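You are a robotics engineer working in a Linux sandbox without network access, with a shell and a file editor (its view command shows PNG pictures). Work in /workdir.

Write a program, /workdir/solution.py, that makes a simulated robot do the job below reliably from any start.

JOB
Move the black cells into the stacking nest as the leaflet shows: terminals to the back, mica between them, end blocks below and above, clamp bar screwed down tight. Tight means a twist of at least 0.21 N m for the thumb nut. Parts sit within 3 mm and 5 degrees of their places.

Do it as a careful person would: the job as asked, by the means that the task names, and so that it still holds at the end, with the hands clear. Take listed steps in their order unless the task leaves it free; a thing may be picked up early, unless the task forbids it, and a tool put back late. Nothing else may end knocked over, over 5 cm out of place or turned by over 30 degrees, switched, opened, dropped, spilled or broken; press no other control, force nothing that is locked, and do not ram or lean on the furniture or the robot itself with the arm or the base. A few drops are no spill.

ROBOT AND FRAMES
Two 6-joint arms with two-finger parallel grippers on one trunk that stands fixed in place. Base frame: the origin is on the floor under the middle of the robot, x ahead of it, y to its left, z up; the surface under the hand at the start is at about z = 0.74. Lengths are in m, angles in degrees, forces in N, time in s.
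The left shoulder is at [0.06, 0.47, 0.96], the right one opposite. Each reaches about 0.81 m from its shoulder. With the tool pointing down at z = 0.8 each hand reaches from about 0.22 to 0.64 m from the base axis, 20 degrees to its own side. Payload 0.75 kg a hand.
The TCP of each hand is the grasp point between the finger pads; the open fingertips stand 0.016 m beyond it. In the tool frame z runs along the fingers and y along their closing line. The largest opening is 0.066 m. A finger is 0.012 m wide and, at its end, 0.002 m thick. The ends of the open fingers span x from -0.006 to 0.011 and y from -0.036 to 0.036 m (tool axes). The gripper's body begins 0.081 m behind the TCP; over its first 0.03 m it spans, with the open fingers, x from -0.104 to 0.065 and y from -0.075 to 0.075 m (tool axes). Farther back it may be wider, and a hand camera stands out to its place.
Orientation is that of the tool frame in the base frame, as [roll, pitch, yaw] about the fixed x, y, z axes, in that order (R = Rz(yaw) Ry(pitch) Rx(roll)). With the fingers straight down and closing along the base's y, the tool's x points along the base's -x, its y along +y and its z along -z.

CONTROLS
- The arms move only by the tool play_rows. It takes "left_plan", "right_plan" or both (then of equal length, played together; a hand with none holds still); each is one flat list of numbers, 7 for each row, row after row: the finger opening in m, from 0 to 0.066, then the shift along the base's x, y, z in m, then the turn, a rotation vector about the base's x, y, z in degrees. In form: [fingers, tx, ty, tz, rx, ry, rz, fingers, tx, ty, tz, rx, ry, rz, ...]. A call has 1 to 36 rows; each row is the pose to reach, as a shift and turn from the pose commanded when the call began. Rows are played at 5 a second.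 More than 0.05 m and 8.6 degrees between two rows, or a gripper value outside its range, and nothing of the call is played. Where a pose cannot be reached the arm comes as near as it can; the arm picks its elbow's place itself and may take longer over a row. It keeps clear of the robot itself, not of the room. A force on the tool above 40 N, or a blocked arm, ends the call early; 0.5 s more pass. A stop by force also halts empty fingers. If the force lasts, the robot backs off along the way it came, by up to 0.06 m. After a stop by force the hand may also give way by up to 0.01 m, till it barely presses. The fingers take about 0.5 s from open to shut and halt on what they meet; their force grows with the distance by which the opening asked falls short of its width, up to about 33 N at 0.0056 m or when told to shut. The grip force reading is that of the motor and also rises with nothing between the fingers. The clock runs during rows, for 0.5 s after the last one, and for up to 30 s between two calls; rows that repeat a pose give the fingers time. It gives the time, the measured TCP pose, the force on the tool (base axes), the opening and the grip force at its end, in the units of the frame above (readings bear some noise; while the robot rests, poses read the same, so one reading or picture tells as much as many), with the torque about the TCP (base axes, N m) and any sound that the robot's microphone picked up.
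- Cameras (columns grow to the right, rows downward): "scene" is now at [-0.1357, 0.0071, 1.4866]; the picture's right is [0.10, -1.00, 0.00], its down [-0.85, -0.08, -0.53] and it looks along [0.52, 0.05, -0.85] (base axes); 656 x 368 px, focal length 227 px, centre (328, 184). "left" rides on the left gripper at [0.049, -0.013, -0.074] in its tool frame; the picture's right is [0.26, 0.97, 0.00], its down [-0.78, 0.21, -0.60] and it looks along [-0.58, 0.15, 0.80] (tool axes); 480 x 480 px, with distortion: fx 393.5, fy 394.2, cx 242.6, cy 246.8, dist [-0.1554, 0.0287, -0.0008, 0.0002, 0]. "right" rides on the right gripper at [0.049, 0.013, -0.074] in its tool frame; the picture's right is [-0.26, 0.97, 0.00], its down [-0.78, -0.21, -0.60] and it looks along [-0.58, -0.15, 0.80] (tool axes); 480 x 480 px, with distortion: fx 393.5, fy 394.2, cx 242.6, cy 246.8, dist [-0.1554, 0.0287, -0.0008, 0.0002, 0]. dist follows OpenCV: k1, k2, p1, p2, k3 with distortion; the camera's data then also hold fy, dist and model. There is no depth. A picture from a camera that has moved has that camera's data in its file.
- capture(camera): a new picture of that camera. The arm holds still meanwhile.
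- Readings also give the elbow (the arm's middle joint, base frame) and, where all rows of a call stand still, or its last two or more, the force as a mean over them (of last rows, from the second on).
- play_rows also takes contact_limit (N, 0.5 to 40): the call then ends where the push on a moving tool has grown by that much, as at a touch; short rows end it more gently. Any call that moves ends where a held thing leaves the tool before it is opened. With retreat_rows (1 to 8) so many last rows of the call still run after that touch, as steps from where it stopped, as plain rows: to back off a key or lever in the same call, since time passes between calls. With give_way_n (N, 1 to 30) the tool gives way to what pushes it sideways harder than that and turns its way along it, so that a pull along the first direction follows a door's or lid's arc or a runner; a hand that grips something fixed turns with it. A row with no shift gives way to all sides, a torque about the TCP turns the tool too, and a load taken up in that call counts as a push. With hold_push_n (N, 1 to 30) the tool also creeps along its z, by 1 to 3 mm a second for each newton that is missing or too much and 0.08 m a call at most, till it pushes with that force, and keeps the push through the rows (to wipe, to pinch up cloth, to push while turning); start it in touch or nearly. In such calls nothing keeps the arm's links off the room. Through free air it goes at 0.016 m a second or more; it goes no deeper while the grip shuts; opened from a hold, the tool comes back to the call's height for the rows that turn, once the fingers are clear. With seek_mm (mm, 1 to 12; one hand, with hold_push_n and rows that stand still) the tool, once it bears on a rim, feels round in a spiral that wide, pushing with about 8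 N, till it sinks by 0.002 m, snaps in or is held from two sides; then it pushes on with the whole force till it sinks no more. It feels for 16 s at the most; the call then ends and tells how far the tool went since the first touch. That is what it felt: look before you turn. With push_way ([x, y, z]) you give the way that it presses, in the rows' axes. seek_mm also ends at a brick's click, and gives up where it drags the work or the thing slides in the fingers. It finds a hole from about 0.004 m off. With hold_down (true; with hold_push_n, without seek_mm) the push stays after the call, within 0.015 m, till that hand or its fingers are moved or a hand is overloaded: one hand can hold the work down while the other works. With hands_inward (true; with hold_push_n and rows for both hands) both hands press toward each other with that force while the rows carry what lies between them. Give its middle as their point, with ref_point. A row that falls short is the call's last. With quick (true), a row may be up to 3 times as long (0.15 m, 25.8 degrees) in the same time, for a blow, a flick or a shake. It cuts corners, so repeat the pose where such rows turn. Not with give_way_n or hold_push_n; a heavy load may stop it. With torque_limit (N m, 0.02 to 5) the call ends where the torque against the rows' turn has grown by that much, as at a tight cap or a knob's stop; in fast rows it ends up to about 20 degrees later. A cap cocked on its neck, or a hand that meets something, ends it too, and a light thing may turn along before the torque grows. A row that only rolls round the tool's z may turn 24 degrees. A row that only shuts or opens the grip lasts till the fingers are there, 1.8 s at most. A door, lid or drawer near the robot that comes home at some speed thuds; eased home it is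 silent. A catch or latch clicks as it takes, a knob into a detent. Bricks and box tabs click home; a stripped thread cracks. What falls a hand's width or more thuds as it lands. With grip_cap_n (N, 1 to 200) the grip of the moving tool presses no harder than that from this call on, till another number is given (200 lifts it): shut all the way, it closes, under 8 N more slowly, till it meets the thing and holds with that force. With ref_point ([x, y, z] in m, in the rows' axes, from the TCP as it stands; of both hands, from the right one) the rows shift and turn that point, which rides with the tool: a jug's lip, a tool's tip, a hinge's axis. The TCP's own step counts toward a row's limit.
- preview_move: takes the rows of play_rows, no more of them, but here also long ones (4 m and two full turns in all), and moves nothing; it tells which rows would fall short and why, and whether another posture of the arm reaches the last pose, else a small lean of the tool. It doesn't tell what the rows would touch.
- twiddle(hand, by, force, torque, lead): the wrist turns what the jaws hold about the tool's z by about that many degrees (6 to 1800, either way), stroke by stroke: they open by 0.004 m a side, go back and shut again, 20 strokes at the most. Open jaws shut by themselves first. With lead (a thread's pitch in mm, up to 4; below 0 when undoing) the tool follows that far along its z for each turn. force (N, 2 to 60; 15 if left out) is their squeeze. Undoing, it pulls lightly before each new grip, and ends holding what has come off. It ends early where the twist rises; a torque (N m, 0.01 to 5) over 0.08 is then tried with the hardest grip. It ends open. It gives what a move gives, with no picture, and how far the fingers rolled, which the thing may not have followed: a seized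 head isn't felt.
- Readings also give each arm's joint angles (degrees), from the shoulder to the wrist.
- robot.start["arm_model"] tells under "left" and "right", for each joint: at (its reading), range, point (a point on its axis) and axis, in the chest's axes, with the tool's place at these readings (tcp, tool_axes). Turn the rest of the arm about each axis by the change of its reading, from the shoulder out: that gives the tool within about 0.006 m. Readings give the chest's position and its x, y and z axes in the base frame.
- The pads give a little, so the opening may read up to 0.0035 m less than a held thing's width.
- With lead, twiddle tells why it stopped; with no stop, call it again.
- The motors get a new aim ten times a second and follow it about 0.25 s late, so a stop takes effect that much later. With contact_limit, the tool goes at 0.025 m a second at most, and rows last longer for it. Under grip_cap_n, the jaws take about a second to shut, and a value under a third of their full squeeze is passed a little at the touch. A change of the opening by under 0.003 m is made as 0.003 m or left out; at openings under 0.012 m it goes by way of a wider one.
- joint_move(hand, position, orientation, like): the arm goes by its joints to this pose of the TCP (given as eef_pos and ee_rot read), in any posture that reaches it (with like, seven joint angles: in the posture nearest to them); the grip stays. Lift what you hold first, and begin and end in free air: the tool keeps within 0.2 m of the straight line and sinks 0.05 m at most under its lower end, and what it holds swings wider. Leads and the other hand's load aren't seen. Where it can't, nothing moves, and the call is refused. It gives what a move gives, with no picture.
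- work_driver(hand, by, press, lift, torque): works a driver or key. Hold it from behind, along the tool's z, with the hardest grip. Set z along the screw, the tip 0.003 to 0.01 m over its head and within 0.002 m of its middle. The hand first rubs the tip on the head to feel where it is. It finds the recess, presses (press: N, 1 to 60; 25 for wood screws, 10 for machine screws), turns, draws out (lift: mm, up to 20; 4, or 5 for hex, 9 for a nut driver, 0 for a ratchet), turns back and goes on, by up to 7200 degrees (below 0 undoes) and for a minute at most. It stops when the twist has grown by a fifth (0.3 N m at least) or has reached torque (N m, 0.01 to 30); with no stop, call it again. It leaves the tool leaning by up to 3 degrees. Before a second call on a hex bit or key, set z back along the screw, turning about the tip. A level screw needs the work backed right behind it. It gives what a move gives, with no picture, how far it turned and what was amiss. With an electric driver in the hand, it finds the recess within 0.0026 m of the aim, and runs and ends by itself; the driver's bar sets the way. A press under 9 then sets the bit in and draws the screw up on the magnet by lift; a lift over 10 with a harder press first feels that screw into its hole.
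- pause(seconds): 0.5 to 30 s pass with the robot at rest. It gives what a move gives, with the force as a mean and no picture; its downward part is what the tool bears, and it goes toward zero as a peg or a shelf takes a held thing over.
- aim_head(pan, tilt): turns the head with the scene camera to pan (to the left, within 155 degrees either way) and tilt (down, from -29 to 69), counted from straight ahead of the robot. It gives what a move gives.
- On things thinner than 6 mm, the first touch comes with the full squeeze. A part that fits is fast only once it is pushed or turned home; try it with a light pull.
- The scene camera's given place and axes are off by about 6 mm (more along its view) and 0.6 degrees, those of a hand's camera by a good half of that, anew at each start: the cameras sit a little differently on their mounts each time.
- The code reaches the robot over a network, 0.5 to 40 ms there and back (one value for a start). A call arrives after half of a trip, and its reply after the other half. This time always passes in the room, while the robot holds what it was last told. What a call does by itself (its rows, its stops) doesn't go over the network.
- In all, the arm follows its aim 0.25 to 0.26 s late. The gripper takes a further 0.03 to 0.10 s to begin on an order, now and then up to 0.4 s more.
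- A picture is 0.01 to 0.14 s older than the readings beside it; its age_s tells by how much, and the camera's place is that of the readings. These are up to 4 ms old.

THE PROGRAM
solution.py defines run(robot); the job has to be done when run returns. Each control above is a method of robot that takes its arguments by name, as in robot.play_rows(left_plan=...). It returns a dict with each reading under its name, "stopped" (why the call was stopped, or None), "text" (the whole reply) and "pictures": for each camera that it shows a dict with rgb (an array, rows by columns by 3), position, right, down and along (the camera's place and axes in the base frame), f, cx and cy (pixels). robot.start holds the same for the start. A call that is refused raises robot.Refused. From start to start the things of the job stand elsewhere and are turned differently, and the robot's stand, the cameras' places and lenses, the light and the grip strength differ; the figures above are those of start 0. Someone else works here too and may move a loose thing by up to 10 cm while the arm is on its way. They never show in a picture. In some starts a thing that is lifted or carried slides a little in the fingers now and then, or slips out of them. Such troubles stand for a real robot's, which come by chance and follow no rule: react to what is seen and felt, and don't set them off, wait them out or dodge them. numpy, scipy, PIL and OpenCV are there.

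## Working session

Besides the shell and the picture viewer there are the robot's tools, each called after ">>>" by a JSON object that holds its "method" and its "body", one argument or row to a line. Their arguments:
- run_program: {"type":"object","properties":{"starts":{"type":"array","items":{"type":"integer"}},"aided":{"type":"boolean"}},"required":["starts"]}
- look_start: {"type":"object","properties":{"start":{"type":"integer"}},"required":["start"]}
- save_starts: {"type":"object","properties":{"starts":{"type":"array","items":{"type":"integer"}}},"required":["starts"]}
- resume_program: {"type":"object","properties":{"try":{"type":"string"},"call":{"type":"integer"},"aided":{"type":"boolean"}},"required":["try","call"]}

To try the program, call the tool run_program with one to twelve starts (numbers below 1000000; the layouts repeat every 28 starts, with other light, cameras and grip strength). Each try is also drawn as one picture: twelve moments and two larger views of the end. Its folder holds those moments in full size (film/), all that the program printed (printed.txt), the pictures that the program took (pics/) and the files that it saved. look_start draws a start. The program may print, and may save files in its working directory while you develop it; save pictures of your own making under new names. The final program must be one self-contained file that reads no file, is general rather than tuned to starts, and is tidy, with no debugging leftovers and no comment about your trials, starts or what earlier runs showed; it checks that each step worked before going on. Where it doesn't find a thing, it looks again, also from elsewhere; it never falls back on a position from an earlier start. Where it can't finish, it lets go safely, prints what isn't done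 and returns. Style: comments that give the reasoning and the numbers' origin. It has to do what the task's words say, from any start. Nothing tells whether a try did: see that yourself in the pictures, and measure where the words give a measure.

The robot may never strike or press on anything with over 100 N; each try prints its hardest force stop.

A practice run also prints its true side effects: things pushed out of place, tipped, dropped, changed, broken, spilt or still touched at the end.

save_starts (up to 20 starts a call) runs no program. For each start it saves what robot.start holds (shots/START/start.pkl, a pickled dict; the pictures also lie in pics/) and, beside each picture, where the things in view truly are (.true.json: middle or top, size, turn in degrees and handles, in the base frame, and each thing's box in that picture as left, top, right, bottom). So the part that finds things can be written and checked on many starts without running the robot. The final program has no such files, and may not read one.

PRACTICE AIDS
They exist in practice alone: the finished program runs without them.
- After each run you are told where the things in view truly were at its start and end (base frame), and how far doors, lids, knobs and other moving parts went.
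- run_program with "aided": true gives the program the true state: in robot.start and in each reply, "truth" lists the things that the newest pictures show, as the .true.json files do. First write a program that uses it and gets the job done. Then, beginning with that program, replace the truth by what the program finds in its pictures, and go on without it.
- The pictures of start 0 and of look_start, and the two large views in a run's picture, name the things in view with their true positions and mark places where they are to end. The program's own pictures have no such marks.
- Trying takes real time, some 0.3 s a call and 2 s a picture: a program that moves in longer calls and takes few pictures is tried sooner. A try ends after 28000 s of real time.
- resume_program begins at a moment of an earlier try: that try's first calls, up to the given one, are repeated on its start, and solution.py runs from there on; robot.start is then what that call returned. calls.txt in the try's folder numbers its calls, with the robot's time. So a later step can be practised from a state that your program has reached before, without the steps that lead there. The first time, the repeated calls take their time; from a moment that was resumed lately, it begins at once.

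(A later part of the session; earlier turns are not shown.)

```bash
cd /workdir && ls && wc -l src/*.py && cat build.sh && cat src/f_bench.py
```

```text
__pycache__
an10.py
an11.py
an12.py
an13.py
an14.py
an15.py
an16.py
an17.py
an18.py
an24.py
an3.py
an4.py
an5.py
an6.py
an7.py
an8.py
an9.py
build.sh
debug.py
dev.py
e1.py
edit.py
ex10.py
ex11.py
ex12.py
ex2.py
ex20.py
ex21.py
ex22.py
ex23.py
ex24.py
ex25.py
ex3.py
ex30.py
ex31.py
ex32.py
ex33.py
ex34.py
ex35.py
ex4.py
ex5.py
ex6.py
ex7.py
ex8.py
ex9.py
ex_base.py
exlib.py
fingfit.py
geo.py
geofit.py
geofit2.py
geofit3.py
gripfit.py
kin.py
lf.py
lg.py
mont.py
pics
pl1.py
pl2.py
pl3.py
pl4.py
runs
shots
solution.py
src
st1.py
start0
stop6.py
sv1.py
sv2.py
sv3.py
sv4.py
t1.py
t10.py
t11.py
t12.py
t13.py
t14.py
t15.py
t16.py
t2.py
t3.py
t4.py
t5.py
t6.py
t7.py
t8.py
t9.py
tmp
zz.py
    83 src/a_head.py
   347 src/b_vision.py
    60 src/c_shapes.py
   148 src/d_reach.py
   167 src/e_arm.py
   222 src/f_bench.py
   202 src/g_find.py
   264 src/g_plan.py
   199 src/h_handle.py
    93 src/i_screw.py
   125 src/j_job.py
  1910 total
#!/bin/bash
cd /workdir; cat src/[a-z]_*.py debug.py "$@" > solution.py; python3 -m py_compile solution.py


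# ---------------------------------------------------------------------------
# The bench with what is known to lie on it.
# ---------------------------------------------------------------------------
ROUGHLY = spread([6, 6, 1.5], [2, 2, 5])                # how well a part's pose is known from afar
AMPLE = 36 * MM                                         # room on the way: a stretched arm sags by 20 mm as it sets off


class Part:
    def __init__(self, kind, T, sd):
        self.kind, self.size = kind, SIZE[kind]
        self.T, self.sd = T, sd         # in the base frame; while it is held, in the tool's
        self.placed = self.tight = False
        self.tried = []                 # the arms and grips that it has been taken by
        self.taken_at = None            # the tool's pose when it gripped the part
        self.seen, self.share = 0, 0.0  # how it showed in the last picture, see Thing

    @property
    def boxes(self):
        if self.kind == "nut":          # four strips make an octagon
            return Boxes([turn("z", yaw) for yaw in (0, 45, 90, 135)], [self.size * (0.5, 0.2, 0.5)] * 4)
        return Boxes(np.eye(4), self.size / 2)


class Bench:
    def __init__(self, robot):
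        self.robot = robot
        self.arms = [Arm(robot, "left"), Arm(robot, "right")]
        self.T, self.parts, self.backdrop = None, [], Boxes()

    def lying(self):
        return [part for part in self.parts if all(part is not arm.held for arm in self.arms)]

    def loose(self, kind=None):
        return [part for part in self.parts if not part.placed and kind in (None, part.kind)]

    def obstacles(self, *without, fixed=True):
        return sum((part.boxes.at(part.T) for part in self.lying() if part not in without),
                   (FIXTURE_BOXES + self.backdrop).at(self.T) + DECK if fixed and self.T is not None else Boxes())

    def in_the_nest(self, part):
        return (abs(apply(inv(self.T), part.T[:3, 3])[:2]) < (55 * MM, 115 * MM)).all()

    def resting(self, part, T):
        """The pose in which the part would lie at T's place and heading: its middle as low as what is under it allows."""
        T, support = upright(T), self.obstacles(part, fixed=False) + FIXTURE_BOXES.at(self.T)
        grid = np.array([(x, y, 0) for x in np.linspace(-0.5, 0.5, 14) for y in np.linspace(-0.47, 0.47, 25)]) * part.size
        if part.kind == "nut":          # it stands on its boss
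            T[2, 3] = np.median(support.top(apply(T, grid / 2))) + part.size[2] / 2
            return T
        under = support.top(apply(T, grid))
        # The underside is the plane over all these points that is lowest in the middle.
        z, a, b = linprog([1, 0, 0], -np.c_[np.ones(len(grid)), grid[:, :2]], -under, bounds=(None, None)).x
        T[2, 3] = z + part.size[2] / 2 * np.sqrt(1 + a * a + b * b)
        return T @ turn("y", -np.degrees(np.arctan(a))) @ turn("x", np.degrees(np.arctan(b)))

    def room(self, arm, q, obstacles, opening, far=0.03):
        """The least distance of the arm from the obstacles, for rows of angles."""
        tool, link, forearm = arm.links(q)
        fingers, body = finger_boxes(opening), body_boxes(arm.side)
        return np.min([gaps(tool, fingers, obstacles, far) + 3 * MM,        # their boxes are ample
                       gaps(tool, body, obstacles, far), gaps(link, LINK_BOXES, obstacles, far),
                       gaps(forearm, FOREARM_BOXES, obstacles, far),
                       gaps(forward(arm.shoulder, q)[0], fingers + body, DECK, far)], 0)    # the robot goes by its readings

    def ways_to_lie(self, part, T):
        """The poses in which the part may rest about there: near an edge it may have tipped or not."""
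        ways = []
        for x, y in ((0, 0), (7, 0), (-7, 0), (0, 7), (0, -7)):
            way = self.resting(part, shift(x * MM, y * MM) @ T)
            way[:2, 3] = T[:2, 3]
            if all(abs(between(way, other) / spread(3, 3)).max() > 1 for other in ways):
                ways.append(way)
        return ways + [way @ turn("z", 180) for way in ways if part.kind == "cell"]

    def match(self, view, n, guesses, reach, spares=(), slides=False):
        """Fit the view's thing n from each guess of a pose and spread, and keep the best; spares serve where none fits well.

        slides: it is long, so that its sides also fit where it has shifted along them."""
        best, most = view.things[n], -np.inf

        def attempt(T, sd, reach, handicap):
            nonlocal best, most
            view.things[n] = thing = Thing(best.solids, T, sd, best.rides)
            view.search(reach, (-6, -3, 0, 3, 6), thing)
            view.fit(thing)
            merit = view.merit(thing)
            say('     guess', thing.matched, thing.seen, merit, u(between(guesses[0][0], thing.T))) if VERBOSE else 0  # DEV
            if merit > most + (3 + 0.05 * best.seen) * handicap:    # earlier guesses are likelier
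                best, most = thing, merit
            view.things[n] = best

        for T, sd in guesses:
            attempt(T, sd, reach, 1)
        for T, sd in spares:
            if best.share <= 0.72:
                attempt(T, sd, reach, 2.5)
        ends = view.ends_fit(n, best.T) if slides else np.inf
        if ends < 4:
            shifted = [best.T @ shift(y=y * MM) for y in sorted(range(-100, 101, 2), key=abs)]
            fits = [view.ends_fit(n, T) for T in shifted]
            SLID.append((ends, max(fits), sorted(range(-100, 101, 2), key=abs)[np.argmax(fits)]))  # DEV
            if max(fits) >= 4:          # the more of its ends is amiss, the more readily it is taken to have shifted
                attempt(shifted[np.argmax(fits)], spread(2, 1), 3, max(1 + ends / 5, 0))

    def guesses(self, arm, part, unsure):
        """Likely poses of a part with their spreads, and less likely ones."""
        loosely = spread(5, 6)
        if part is not arm.held:
            likely = [(T, ROUGHLY) for T in self.ways_to_lie(part, part.T)] if unsure else [(part.T, part.sd)]
            return likely, [] if part.placed else [(part.T, spread(8, 10))]
        # The pads turn a part square and push it to the middle. It slips most easily by turning about the closing line.
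        across = part.T[:3, 0] * np.sign(part.T[1, 0])
        square = about(TIP, pose(R=Rotation.align_vectors([(0, 1, 0)], [across])[0].as_matrix())) @ part.T
        square[1, 3] = 0
        likely = ([(square, spread(3, 4)), (part.T, spread(3, 4))] if unsure
                  else [(part.T, spread(0.3, 0.25)), (part.T, spread(2, [1, 3, 1]))])
        slipped = [about(TIP, turn("y", angle)) @ square for angle in (0, 8, -8, 18, -18, 30, -30, 45, -45, 65, -65)]
        slipped[3:3] = [square @ shift(y=y * MM) for y in (12, -12)]
        return likely, [(T, loosely) for T in slipped]

    def look(self, arm, focus=None, unsure=False):
        """Take a picture with the arm's camera and correct the poses of the tool and of the parts in view.

        The part in focus is searched for more widely; unsure: it may also lie in another way than was thought."""
        calibrate = not arm.calibrated and not arm.held
        debug_before(self, arm, focus, unsure, calibrate)  # DEV
        picture = Picture(self.robot.capture(camera=arm.name)["pictures"][arm.name])
        arm.read = picture.T @ inv(arm.told_mount)
        arm.q = backward(arm.shoulder, arm.read)[0]
        doubt, slopes = arm.expect()
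        parts = self.lying() + [arm.held] * (arm.held is not None)
        view = View(picture, [Thing(SOLIDS[part.kind], part.T, part.sd, part is arm.held) for part in parts]
                    + [Thing(finger_solids(arm.opening), np.eye(4), rides=True), Thing(BENCH + FIXTURE, self.T)],
                    arm.tool, arm.mount, doubt)
        if np.degrees(np.sqrt(doubt.diagonal()[3:].max())) > 1.5:
            view.search(70, (-8, -4, 0, 4, 8), width=5)
        view.search(21, (-2, 0, 2))
        if calibrate:                   # the search only shifts the picture, so several depths are tried
            self.match(view, len(parts), [(pose(arm.mount[:3, 2] * depth * MM), spread(3, 0.2)) for depth in (0, -4, 4, -8, 8)], 33)
        if focus:
            likely, spares = self.guesses(arm, focus, unsure)
            self.match(view, parts.index(focus), likely, 45 if unsure else 24, spares,
                       slides=focus.kind != "nut" and not focus.placed)
        view.fit()
        if calibrate:                   # the fingers are where the tool is: what differs is the camera's place
            fingers = view.things[len(parts)]
            view.mount, view.tool, fingers.T = inv(fingers.T) @ arm.mount, view.tool @ fingers.T, np.eye(4)
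            arm.mount, arm.calibrated = view.mount, fingers.share > 0.88    # less means that a finger's edge is missed
        arm.learn(view, slopes)
        for part, thing in zip(parts, view.things):
            part.seen, part.share = thing.seen, thing.share
            near = np.linalg.norm(view.relative(thing)[:3, 3]) < 0.42      # from farther off a fit is no better than ROUGHLY
            if thing.share > (0.45 if part is focus else 0.6) and (near or part is focus):
                part.T, part.sd = thing.T, np.maximum(thing.sd_left, spread(1, 0.7))
        debug_view(self, arm, view, focus and view.things[parts.index(focus)])  # DEV
        return view

    def travel(self, arm, goal, opening=None):
        """Go to a true pose: straight up as far as needed, across by the joints, straight down."""
        obstacles, start = self.obstacles(), arm.tool
        wide = max(arm.opening, opening or 0)

        def room(q):
            held = gaps(arm.links(q)[0], arm.held.boxes.at(arm.held.T), obstacles, AMPLE) if arm.held else 1.0
            return np.minimum(self.room(arm, q, obstacles, wide, AMPLE), held)

        ends = room(np.vstack([arm.q, arm.angles(goal)]))
        for height in min(start[2, 3], goal[2, 3]) + np.arange(0, 0.36, 0.02):
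            a, b = (raised(T, max(0, height - T[2, 3])) for T in (start, goal))
            up = arm.line(a, start)
            down = np.vstack([arm.line(b, goal)[::-1], arm.angles(goal)])
            count = int(abs(down[0] - up[-1]).max() / 1.5) + 2
            across = np.linspace(up[-1], down[0], count)
            # Near its ends the way may be as tight as the ends are; farther off it needs ample room.
            tcp = arm.links(across)[0][:, :3, 3]
            need = np.minimum(AMPLE, np.minimum(ends[0] + 0.6 * np.linalg.norm(tcp - start[:3, 3], axis=1),
                                                ends[1] + 0.5 * np.linalg.norm(tcp - goal[:3, 3], axis=1)))
            if ((room(across) >= need - MM).all() and room(up).min() >= min(ends[0], 4 * MM) - 2 * MM
                    and room(down).min() >= min(ends[1], 4 * MM) - 2 * MM):
                stopped = arm.follow(np.vstack([up, across, down]), opening)
                if stopped:
                    raise Trouble(f"the {arm.name} arm was stopped on its way: {stopped}")
                return
        raise Trouble(f"no free way for the {arm.name} arm")

    def rise(self, arm, height):
        """Go up, and a little aside where that gives more room: a hand that rubs on a guide jams if it is pulled straight up."""
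        obstacles, best = self.obstacles(), (-np.inf, None)
        for x, y in itertools.product((0, -5 * MM, 5 * MM), repeat=2):
            aside = shift(x, y, min(height, 20 * MM)) @ arm.tool
            path = np.vstack([arm.line(aside), arm.line(raised(aside, max(height - 20 * MM, 0)), aside)])
            room = np.minimum(self.room(arm, path, obstacles, arm.opening), 9 * MM)
            if arm.held:
                room = np.minimum(room, gaps(arm.links(path)[0], arm.held.boxes.at(arm.held.T), obstacles) + 8 * MM)
            best = max(best, (room.mean() - 0.2 * np.hypot(x, y), path), key=lambda pair: pair[0])
        return arm.follow(best[1], pace=0.5, free=False)

    def park(self, arm):
        """Fold the arm at its own side, out of the other's way and of the head camera's view."""
        if not arm.parked:
            self.travel(arm, arm.links(np.array([5 * arm.side, -5, 105, 0, 80, 0]))[0][0])
            arm.parked = True

    def go_and_see(self, arm, point, focus=None):
        """Look at a point, clear of the fingers, from as upright a pose as the arm reaches. Returns the view, or None."""
        for lean, distance in itertools.product(range(-10, 56, 5), (0.32, 0.38)):
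            R = (turn("z", bearing(point - arm.shoulder)) @ turn("y", 180 - lean))[:3, :3]
            T = pose(point - R @ (arm.mount[:3, 3] + distance * np.array([-0.38, 0, 0.92])), R)
            q = arm.angles(T)
            if ((q > LOWEST + 20) & (q < HIGHEST - 10)).all() and self.room(arm, q, self.obstacles(), 0.066)[0] > 25 * MM:
                self.use(arm)
                self.travel(arm, T, 0.066)
                return self.look(arm, focus, focus is not None)
        return None

    def use(self, arm):
        """Make way for this arm."""
        for other in self.arms:
            if other is not arm:
                self.park(other)
```

```bash
cd /workdir && cat src/a_head.py && cat src/g_find.py && cat src/j_job.py
```

```text
"""Stack six cells with mica and end blocks in the stacking nest and clamp them."""
import itertools

import cv2
import numpy as np
from scipy.linalg import block_diag
from scipy.ndimage import maximum_filter
from scipy.optimize import linprog
from scipy.spatial import ConvexHull
from scipy.spatial.transform import Rotation

# ---------------------------------------------------------------------------
# Poses are 4 x 4 matrices. Lengths are in m, angles in degrees.
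# ---------------------------------------------------------------------------
MM = 0.001


def pose(p=(0, 0, 0), R=None):
    T = np.eye(4)
    T[:3, 3] = p
    if R is not None:
        T[:3, :3] = R
    return T


def shift(x=0.0, y=0.0, z=0.0):
    return pose((x, y, z))


def turn(axis, degrees):
    c, s = np.cos(np.radians(degrees)), np.sin(np.radians(degrees))
    i, j = {"x": (1, 2), "y": (2, 0), "z": (0, 1)}[axis]
    T = np.eye(4)
    T[i, i], T[i, j], T[j, i], T[j, j] = c, -s, s, c
    return T


def inv(T):
    return pose(-T[:3, :3].T @ T[:3, 3], T[:3, :3].T)


def apply(T, points):
    return np.asarray(points, float) @ T[:3, :3].T + T[:3, 3]


def nudged(T, step):
    """T shifted by step[:3] and turned about its own origin by step[3:] (rad, outer axes)."""
    return pose(T[:3, 3] + step[:3], cv2.Rodrigues(np.array(step[3:], float))[0] @ T[:3, :3])


def between(A, B):
    """The step for which nudged(A, step) is B."""
    return np.r_[B[:3, 3] - A[:3, 3], Rotation.from_matrix(B[:3, :3] @ A[:3, :3].T).as_rotvec()]


def about(point, T):
    """The motion T, made about a point in place of the origin."""
    return pose(point) @ T @ pose(-np.asarray(point))


def bearing(way):
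    return np.degrees(np.arctan2(way[1], way[0]))


def heading(T):
    return bearing(T[:, 0])


def upright(T):
    return pose(T[:3, 3]) @ turn("z", heading(T))


def wrap(degrees, period=360.0):
    return (degrees + period / 2) % period - period / 2


def spread(mm, degrees):
    """Standard deviations of a pose, as a step."""
    return np.r_[np.broadcast_to(mm, 3) * MM, np.radians(np.broadcast_to(degrees, 3))]


def raised(T, height):
    return shift(z=height) @ T


# ---------------------------------------------------------------------------
# Finding the fixture and the parts.
# ---------------------------------------------------------------------------
WANTED = {"cell": 6, "mica": 5, "block": 2, "bar": 1, "nut": 2}
MADE_OF = {"cell": ("black", "red"), "mica": ("tan",), "block": ("metal", "grey", "white"), "bar": ("orange",),
           "nut": ("black",)}
MAP_STEP = 3 * MM
MAP = np.stack(np.meshgrid(np.arange(-0.25, 0.36, MAP_STEP), np.arange(-0.6, 0.6, MAP_STEP), indexing="ij"), -1)
HEAD_DOUBT = np.diag(spread(6, 0.6) ** 2)               # how far off the head camera's given pose is


def find_fixture(picture):
    """The bench frame, from the head camera's picture; None if the fixture doesn't show."""
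    best = (-np.inf, None)
    for x, y in itertools.product(np.arange(0.36, 0.62, 0.05), np.arange(-0.25, 0.26, 0.05)):
        fixture = Thing(BENCH + FIXTURE, shift(x, y, BENCH_Z), spread([50, 50, 0.1], [0.01, 0.01, 10]))
        view = View(picture, [fixture], picture.T, np.eye(4), HEAD_DOUBT / 100)
        best = max(best, (view.search(40, range(-9, 10, 3), fixture, width=6), view), key=lambda pair: pair[0])
    view = best[1].fit().fit()
    return view.things[0].T if view.things[0].share > 0.35 else None


def from_above(bench, view, height):
    """Maps of the bench at a height: the stuff that is seen, the stuff that is foreseen, and what is in sight."""
    picture = view.picture
    X = apply(inv(view.tool @ view.mount) @ bench.T, np.dstack([MAP, np.full(MAP.shape[:2], height)]))
    uv = picture.pixel(X)
    in_sight = picture.inside(uv) & (X[..., 2] > 0)
    seen, foreseen = np.zeros((2,) + in_sight.shape, int)
    seen[in_sight] = picture.stuffs()[tuple(np.round(uv[in_sight]).astype(int).T[::-1])]
    depth, foreseen[in_sight], _ = view.cast(uv[in_sight])
    in_sight[in_sight] = depth > X[in_sight, 2] - 25 * MM
    return seen, foreseen, in_sight


def find_backdrop(bench, view):
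    """Boxes for what stands behind the fixture, such as the leaflet: it begins where the green bench ends for long."""
    seen, _, in_sight = from_above(bench, view, 0.0)
    covered = cv2.blur(np.where(in_sight, seen != STUFF["green"], 0.5).astype(np.float32), (9, 1))
    boxes, depth = Boxes(), round(0.09 / MAP_STEP)      # deeper than any part that lies there
    first = np.searchsorted(MAP[:, 0, 0], 0.14)
    for j in range(0, MAP.shape[1], 10):
        feet = [i for i in range(first, len(MAP) - depth) if covered[i, j] > 0.8 and covered[i:i + depth, j].mean() > 0.9]
        if feet:                        # the leaflet leans back by some 30 degrees; 20 are reckoned with
            boxes += Boxes.of(((0, 60), (-20, 20), (0, 320))).at(shift(*MAP[feet[0], j]) @ turn("y", 20))
    return boxes


def likely_places(kind, maps):
    """Where the maps show a patch of the kind's size and colour that nothing known accounts for: x, y and heading."""
    def mean(image, patch):
        return cv2.filter2D(image.astype(np.float32), -1, patch / patch.sum(), borderType=cv2.BORDER_CONSTANT)

    seen, foreseen, in_sight = maps
    own = [STUFF[name] for name in MADE_OF[kind]]
    evidence = np.where(np.isin(seen, own), 1.0 - np.isin(foreseen, own), -1.0) * in_sight
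    count = int(np.hypot(*SIZE[kind][:2]) / 2 / MAP_STEP) + 7
    offsets = np.stack(np.meshgrid(*[np.arange(-count, count + 1) * MAP_STEP] * 2, indexing="ij"), -1)
    yaws, scores = range(0, 180, 180 if kind == "nut" else 5), []
    for yaw in yaws:
        local = abs(offsets @ turn("z", yaw)[:2, :2])
        beyond = np.hypot(*local.T) - SIZE[kind][0] / 2 if kind == "nut" else (local - SIZE[kind][:2] / 2).max(-1)
        inside, ring = beyond < -MM, (beyond > 9 * MM) & (beyond < 18 * MM)
        label = 1.0
        if kind == "cell":              # two black ends with the bright label between them
            inside &= local[..., 1] > 42 * MM
            label = mean(seen == STUFF["metal"], (local < (12 * MM, 28 * MM)).all(-1))
        scores.append(mean(evidence, inside) - 1.5 * mean(evidence > 0, ring) + label - 1)
    # Beyond these bounds are the bench's dark front edge and the next table.
    score = np.where((MAP[..., 0] > -0.22) & (abs(MAP[..., 1]) < 0.5), np.max(scores, 0), -1)
    yaw = np.array(yaws)[np.argmax(scores, 0)]
    for _ in range(WANTED[kind] + 4):
        best = np.unravel_index(score.argmax(), score.shape)
        if score[best] < (-0.15 if kind == "cell" else 0.2):   # cells lie close together, which lowers their scores
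            return
        say('  candidate', kind, MAP[best] * 1000, yaw[best], round(float(score[best]), 2))  # DEV
        yield (*MAP[best], yaw[best])
        local = abs((MAP - MAP[best]) @ turn("z", yaw[best])[:2, :2])
        score[(local < 0.8 * SIZE[kind][:2]).all(-1)] = -1


def missing(bench):
    return [kind for kind, count in WANTED.items() if sum(part.kind == kind for part in bench.parts) < count]


def terminals_first(view, T):
    """A cell's pose, turned round if its red terminal shows at the other side."""
    ways = [T, T @ turn("z", 180)]
    tab = np.array([(x, y, 7) for x in (19, 22, 25) for y in (34, 42, 50)]) * MM
    uv = np.array([view.picture.pixel(apply(inv(view.tool @ view.mount) @ way, tab)) for way in ways])
    redness = pick(view.picture.colour, uv)[..., 1].mean(1)
    return ways[int(redness[1] > redness[0] + 0.15)]


def discover(bench, view, level):
    """Add the missing parts that the view shows lying about that high over the bench."""
    for kind in missing(bench):
        eye, top = (view.tool @ view.mount)[:3, 3], level + SIZE[kind][2]
        for x, y, yaw in likely_places(kind, from_above(bench, view, top)):
            part, T = Part(kind, None, ROUGHLY), bench.T @ shift(x, y, top) @ turn("z", yaw)
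            sight = T[:3, 3] - eye
            for _ in range(2):          # along the line of sight to the height at which it rests
                part.T = bench.resting(part, T)
                T[:3, 3] += sight * np.clip(part.T[2, 3] + part.size[2] / 2 - T[2, 3], -0.012, 0.012) / sight[2]
            if abs(part.T[2, 3] + part.size[2] / 2 - T[2, 3]) > 12 * MM:
                continue
            view.things.insert(0, Thing(SOLIDS[kind], part.T))
            bench.match(view, 0, [(T, ROUGHLY) for T in bench.ways_to_lie(part, part.T)], 20)
            thing = view.things[0]
            say('    fit', thing.matched, thing.seen, rel(bench, thing.T))  # DEV
            if thing.share > 0.45 and gaps(thing.T, part.boxes, bench.obstacles())[0] > -6 * MM:
                part.T = thing.T = thing.expected = terminals_first(view, thing.T) if kind == "cell" else thing.T
                bench.parts.append(part)
                if kind not in missing(bench):
                    break
            else:
                view.things.pop(0)


def head_view(bench, picture):
    """Fit the head camera's view, and forget the parts that it clearly doesn't show in their places."""
    things = [Thing(SOLIDS[part.kind], part.T) for part in bench.parts]
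    view = View(picture, things + [Thing(BENCH + FIXTURE, bench.T)], picture.T, np.eye(4), HEAD_DOUBT)
    view.search(16)
    view.fit()
    for part, thing in list(zip(bench.parts, things)):
        say('  head', part.kind, rel(bench, part.T), thing.matched, thing.seen)  # DEV
        if not bench.in_the_nest(part) and thing.seen > 20 and thing.share < 0.5:
            bench.parts.remove(part)
            view.things.remove(thing)
    return view


def find_bench(bench):
    """Find the fixture with the head camera, and measure each hand's camera and each arm's errors against it."""
    for arm in bench.arms:
        bench.park(arm)
    for pan, tilt in ((0, 50), (15, 62), (-15, 40)):
        bench.robot.aim_head(pan=pan, tilt=tilt)
        picture = Picture(bench.robot.capture(camera="scene")["pictures"]["scene"])
        T = find_fixture(picture)
        if T is not None:
            break
    else:
        raise Trouble("the stacking nest isn't to be seen")
    bench.T = T
    view = head_view(bench, picture)
    for _ in range(2):                  # parts hide edges of the fixture, so the first fit, without them, is a little off
        bench.parts, view.things = [], view.fit().things[-1:]
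        bench.backdrop = find_backdrop(bench, view)
        discover(bench, view, 8 * MM)
    bench.T = upright(picture.T @ inv(view.tool) @ T)
    bench.T[2, 3] = BENCH_Z
    for part in bench.parts:
        part.T = bench.T @ inv(T) @ part.T
    debug_view(bench, None, view, None)  # DEV
    for arm in bench.arms[::-1]:
        bench.go_and_see(arm, apply(bench.T, (-0.05, 0.18 * arm.side, 0)))


def look_closely(bench, part):
    """Look at a part with the nearer hand's camera, else with the other's. Returns whether it is there."""
    point = part.T[:3, 3]
    arms = sorted(bench.arms, key=lambda arm: np.linalg.norm(point - arm.shoulder))
    return any(bench.go_and_see(arm, point, part) and part.share > 0.45 for arm in arms)


def confirm(bench):
    """Look closely at each part that is only roughly known, and forget those that aren't there or are known twice."""
    for part in sorted(bench.loose(), key=lambda part: -part.T[1, 3]):
        if np.array_equal(part.sd, ROUGHLY) and not (
                look_closely(bench, part) and gaps(part.T, part.boxes, bench.obstacles(part, fixed=False))[0] > -6 * MM):
            say('not confirmed', part.kind, rel(bench, part.T))  # DEV
            bench.parts.remove(part)


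def find_parts(bench, anew):
    """Find the missing parts, with the hands' cameras what the head camera doesn't show. anew: doubt all that is loose."""
    # A part that has slipped may also lie in the nest or across the guides.
    levels = [8 * MM, max([part.T[2, 3] + part.size[2] / 2 - BENCH_Z for part in bench.parts if part.placed] + [NEST_FLOOR]),
              GUIDE_TOP]
    for part in bench.loose() if anew else ():
        part.sd = ROUGHLY
    for n in range(2):                  # only what a close look has shown to be gone is searched for
        if missing(bench) if n else anew:
            for arm in bench.arms:
                bench.park(arm)
            view = head_view(bench, Picture(bench.robot.capture(camera="scene")["pictures"]["scene"]))
            for level in levels:
                discover(bench, view, level)
            debug_view(bench, None, view, None)  # DEV
        confirm(bench)
    left, right = bench.arms
    for arm, x, y in ((left, 110, 0), (left, 100, 300), (left, -120, 300), (left, -120, 50),
                      (right, 110, -50), (right, 100, -300), (right, -120, -300), (right, -120, 0)):
        view = missing(bench) and bench.go_and_see(arm, apply(bench.T, (x * MM, y * MM, 0)))
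        for level in levels if view else ():
            discover(bench, view, level)
        confirm(bench)
    say('missing', missing(bench))  # DEV


# ---------------------------------------------------------------------------
# The job, in the leaflet's order.
# ---------------------------------------------------------------------------
def seats(bench):
    """Each part's kind and the pose in which it is let go."""
    kinds = STACK + ["bar"]
    tops = NEST_FLOOR + np.cumsum([SIZE[kind][2] for kind in kinds])
    return ([(kind, bench.T @ shift(z=top - SIZE[kind][2] / 2)) for kind, top in zip(kinds, tops)]
            + [("nut", bench.T @ shift(0, y, NUT_SET)) for y in (STUD_Y, -STUD_Y)])


def next_seat(bench, kind):
    return [seat for other, seat in seats(bench) if other == kind][sum(p.placed and p.kind == kind for p in bench.parts)]


def sits(part, kind, seat):
    """Whether the part is in this seat. Guides and studs hold it much closer than a picture tells."""
    if kind == "nut":                   # it may be anywhere on the thread
        seat = raised(seat, np.clip(part.T[2, 3] - seat[2, 3], NUT_HOME - NUT_SET, 0))
    steps = [between(seat @ turn("z", yaw), part.T) / spread([4, 4, 4.5], [6, 6, 10]) for yaw in TURNS[kind]]
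    return part.kind == kind and abs(np.array(steps)).max(1).min() < 1


def bring(bench, parts, to_seat=True):
    """Bring one of these like parts to its seat, laying it down on the way where that is needed; or only lay it down."""
    kind = parts[0].kind
    seat = next_seat(bench, kind)
    for tries in range(4):
        plan = Plan(bench, kind, seat)
        arm = take(bench, plan, parts)
        part = arm.held
        if to_seat:
            set_in(bench, plan, arm, tries)
        if not arm.held:
            if (part.share < 0.45 or not sits(part, kind, seat)) and not look_closely(bench, part):
                raise Trouble(f"the {kind} doesn't show in its seat")
            part.placed = sits(part, kind, seat)
        else:
            lay_down(bench, plan, arm)
        if part.placed or not to_seat:
            return
        parts = [part]
    raise Trouble(f"the {kind} didn't get to its seat")


def next_step(bench):
    """Do what comes next, by what is known of the bench. Returns False when nothing is left to do."""
    places = seats(bench)
    placed = [part for part in bench.parts if part.placed]
    slack = [part for part in placed if part.kind == "nut" and not part.tight]
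    if slack:
        screw_down(bench, slack[0])
        return True
    if len(placed) == len(places):
        return False
    kind, seat = places[len(placed)]
    for part in bench.loose():
        if bench.in_the_nest(part):     # it has slipped, or was let go and hangs
            part.placed = look_closely(bench, part) and sits(part, kind, seat)
            if not part.placed:
                bring(bench, [part], part.kind == kind)
            return True
    # A nut behind the nest is only within reach over the empty nest, so it is brought to the front first.
    behind = [nut for nut in bench.loose("nut") if apply(inv(bench.T), nut.T[:3, 3])[0] > 0]
    if behind and not placed:
        bring(bench, behind, to_seat=False)
    elif bench.loose(kind):
        bring(bench, bench.loose(kind))
    else:
        raise Trouble(f"no {kind} is to be found")
    return True


def get_clear(bench):
    """After a trouble: rise, and lay down what is still held."""
    for arm in bench.arms:
        if arm.parked:
            continue
        part = arm.held
        if not holds(arm):
            if part:
                arm.held, part.T = None, bench.resting(part, part.taken_at @ part.T)
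            arm.fingers(max(arm.opening + 10 * MM, 40 * MM), 3)
        if bench.rise(arm, 40 * MM):    # the shoulder alone lifts the hand off whatever it rests on
            arm.follow([arm.q - (0, 3, 0, 0, 0, 0)], pace=0.5, free=False)
        if arm.held:
            look_at_held(bench, arm, unsure=True)
            lay_down(bench, Plan(bench, part.kind, next_seat(bench, part.kind)), arm)


def run(robot):
    robot = Counting(robot)  # DEV
    bench, troubles, shaken = Bench(robot), 0, False
    if RESUME: bench = restore(robot, RESUME)  # DEV
    while troubles < 25:
        try:
            if bench.T is None:
                find_bench(bench)
                find_parts(bench, anew=False)
            elif shaken:
                get_clear(bench)
                find_parts(bench, anew=True)
            shaken = False
            checkpoint(bench, str(sum(part.placed for part in bench.parts)))  # DEV
            if STOP(bench): break  # DEV
            if not next_step(bench):
                break
        except (Trouble, robot.Refused) as trouble:
            print("Trouble:", trouble)
            troubles, shaken = troubles + 1, True
    dump()  # DEV
    try:
        if shaken and bench.T is not None:
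            get_clear(bench)
        for arm in bench.arms:
            bench.park(arm)
    except (Trouble, robot.Refused) as trouble:
        print("Trouble:", trouble)
    left = [kind for kind, count in WANTED.items() if sum(part.kind == kind and part.placed for part in bench.parts) < count]
    if left or sum(part.tight for part in bench.parts) < 2:
        print("Not done: the nuts aren't both tight." + "".join(f" A {kind} isn't in place." for kind in left))
    else:
        print("Done: the stack is built and clamped.")
```

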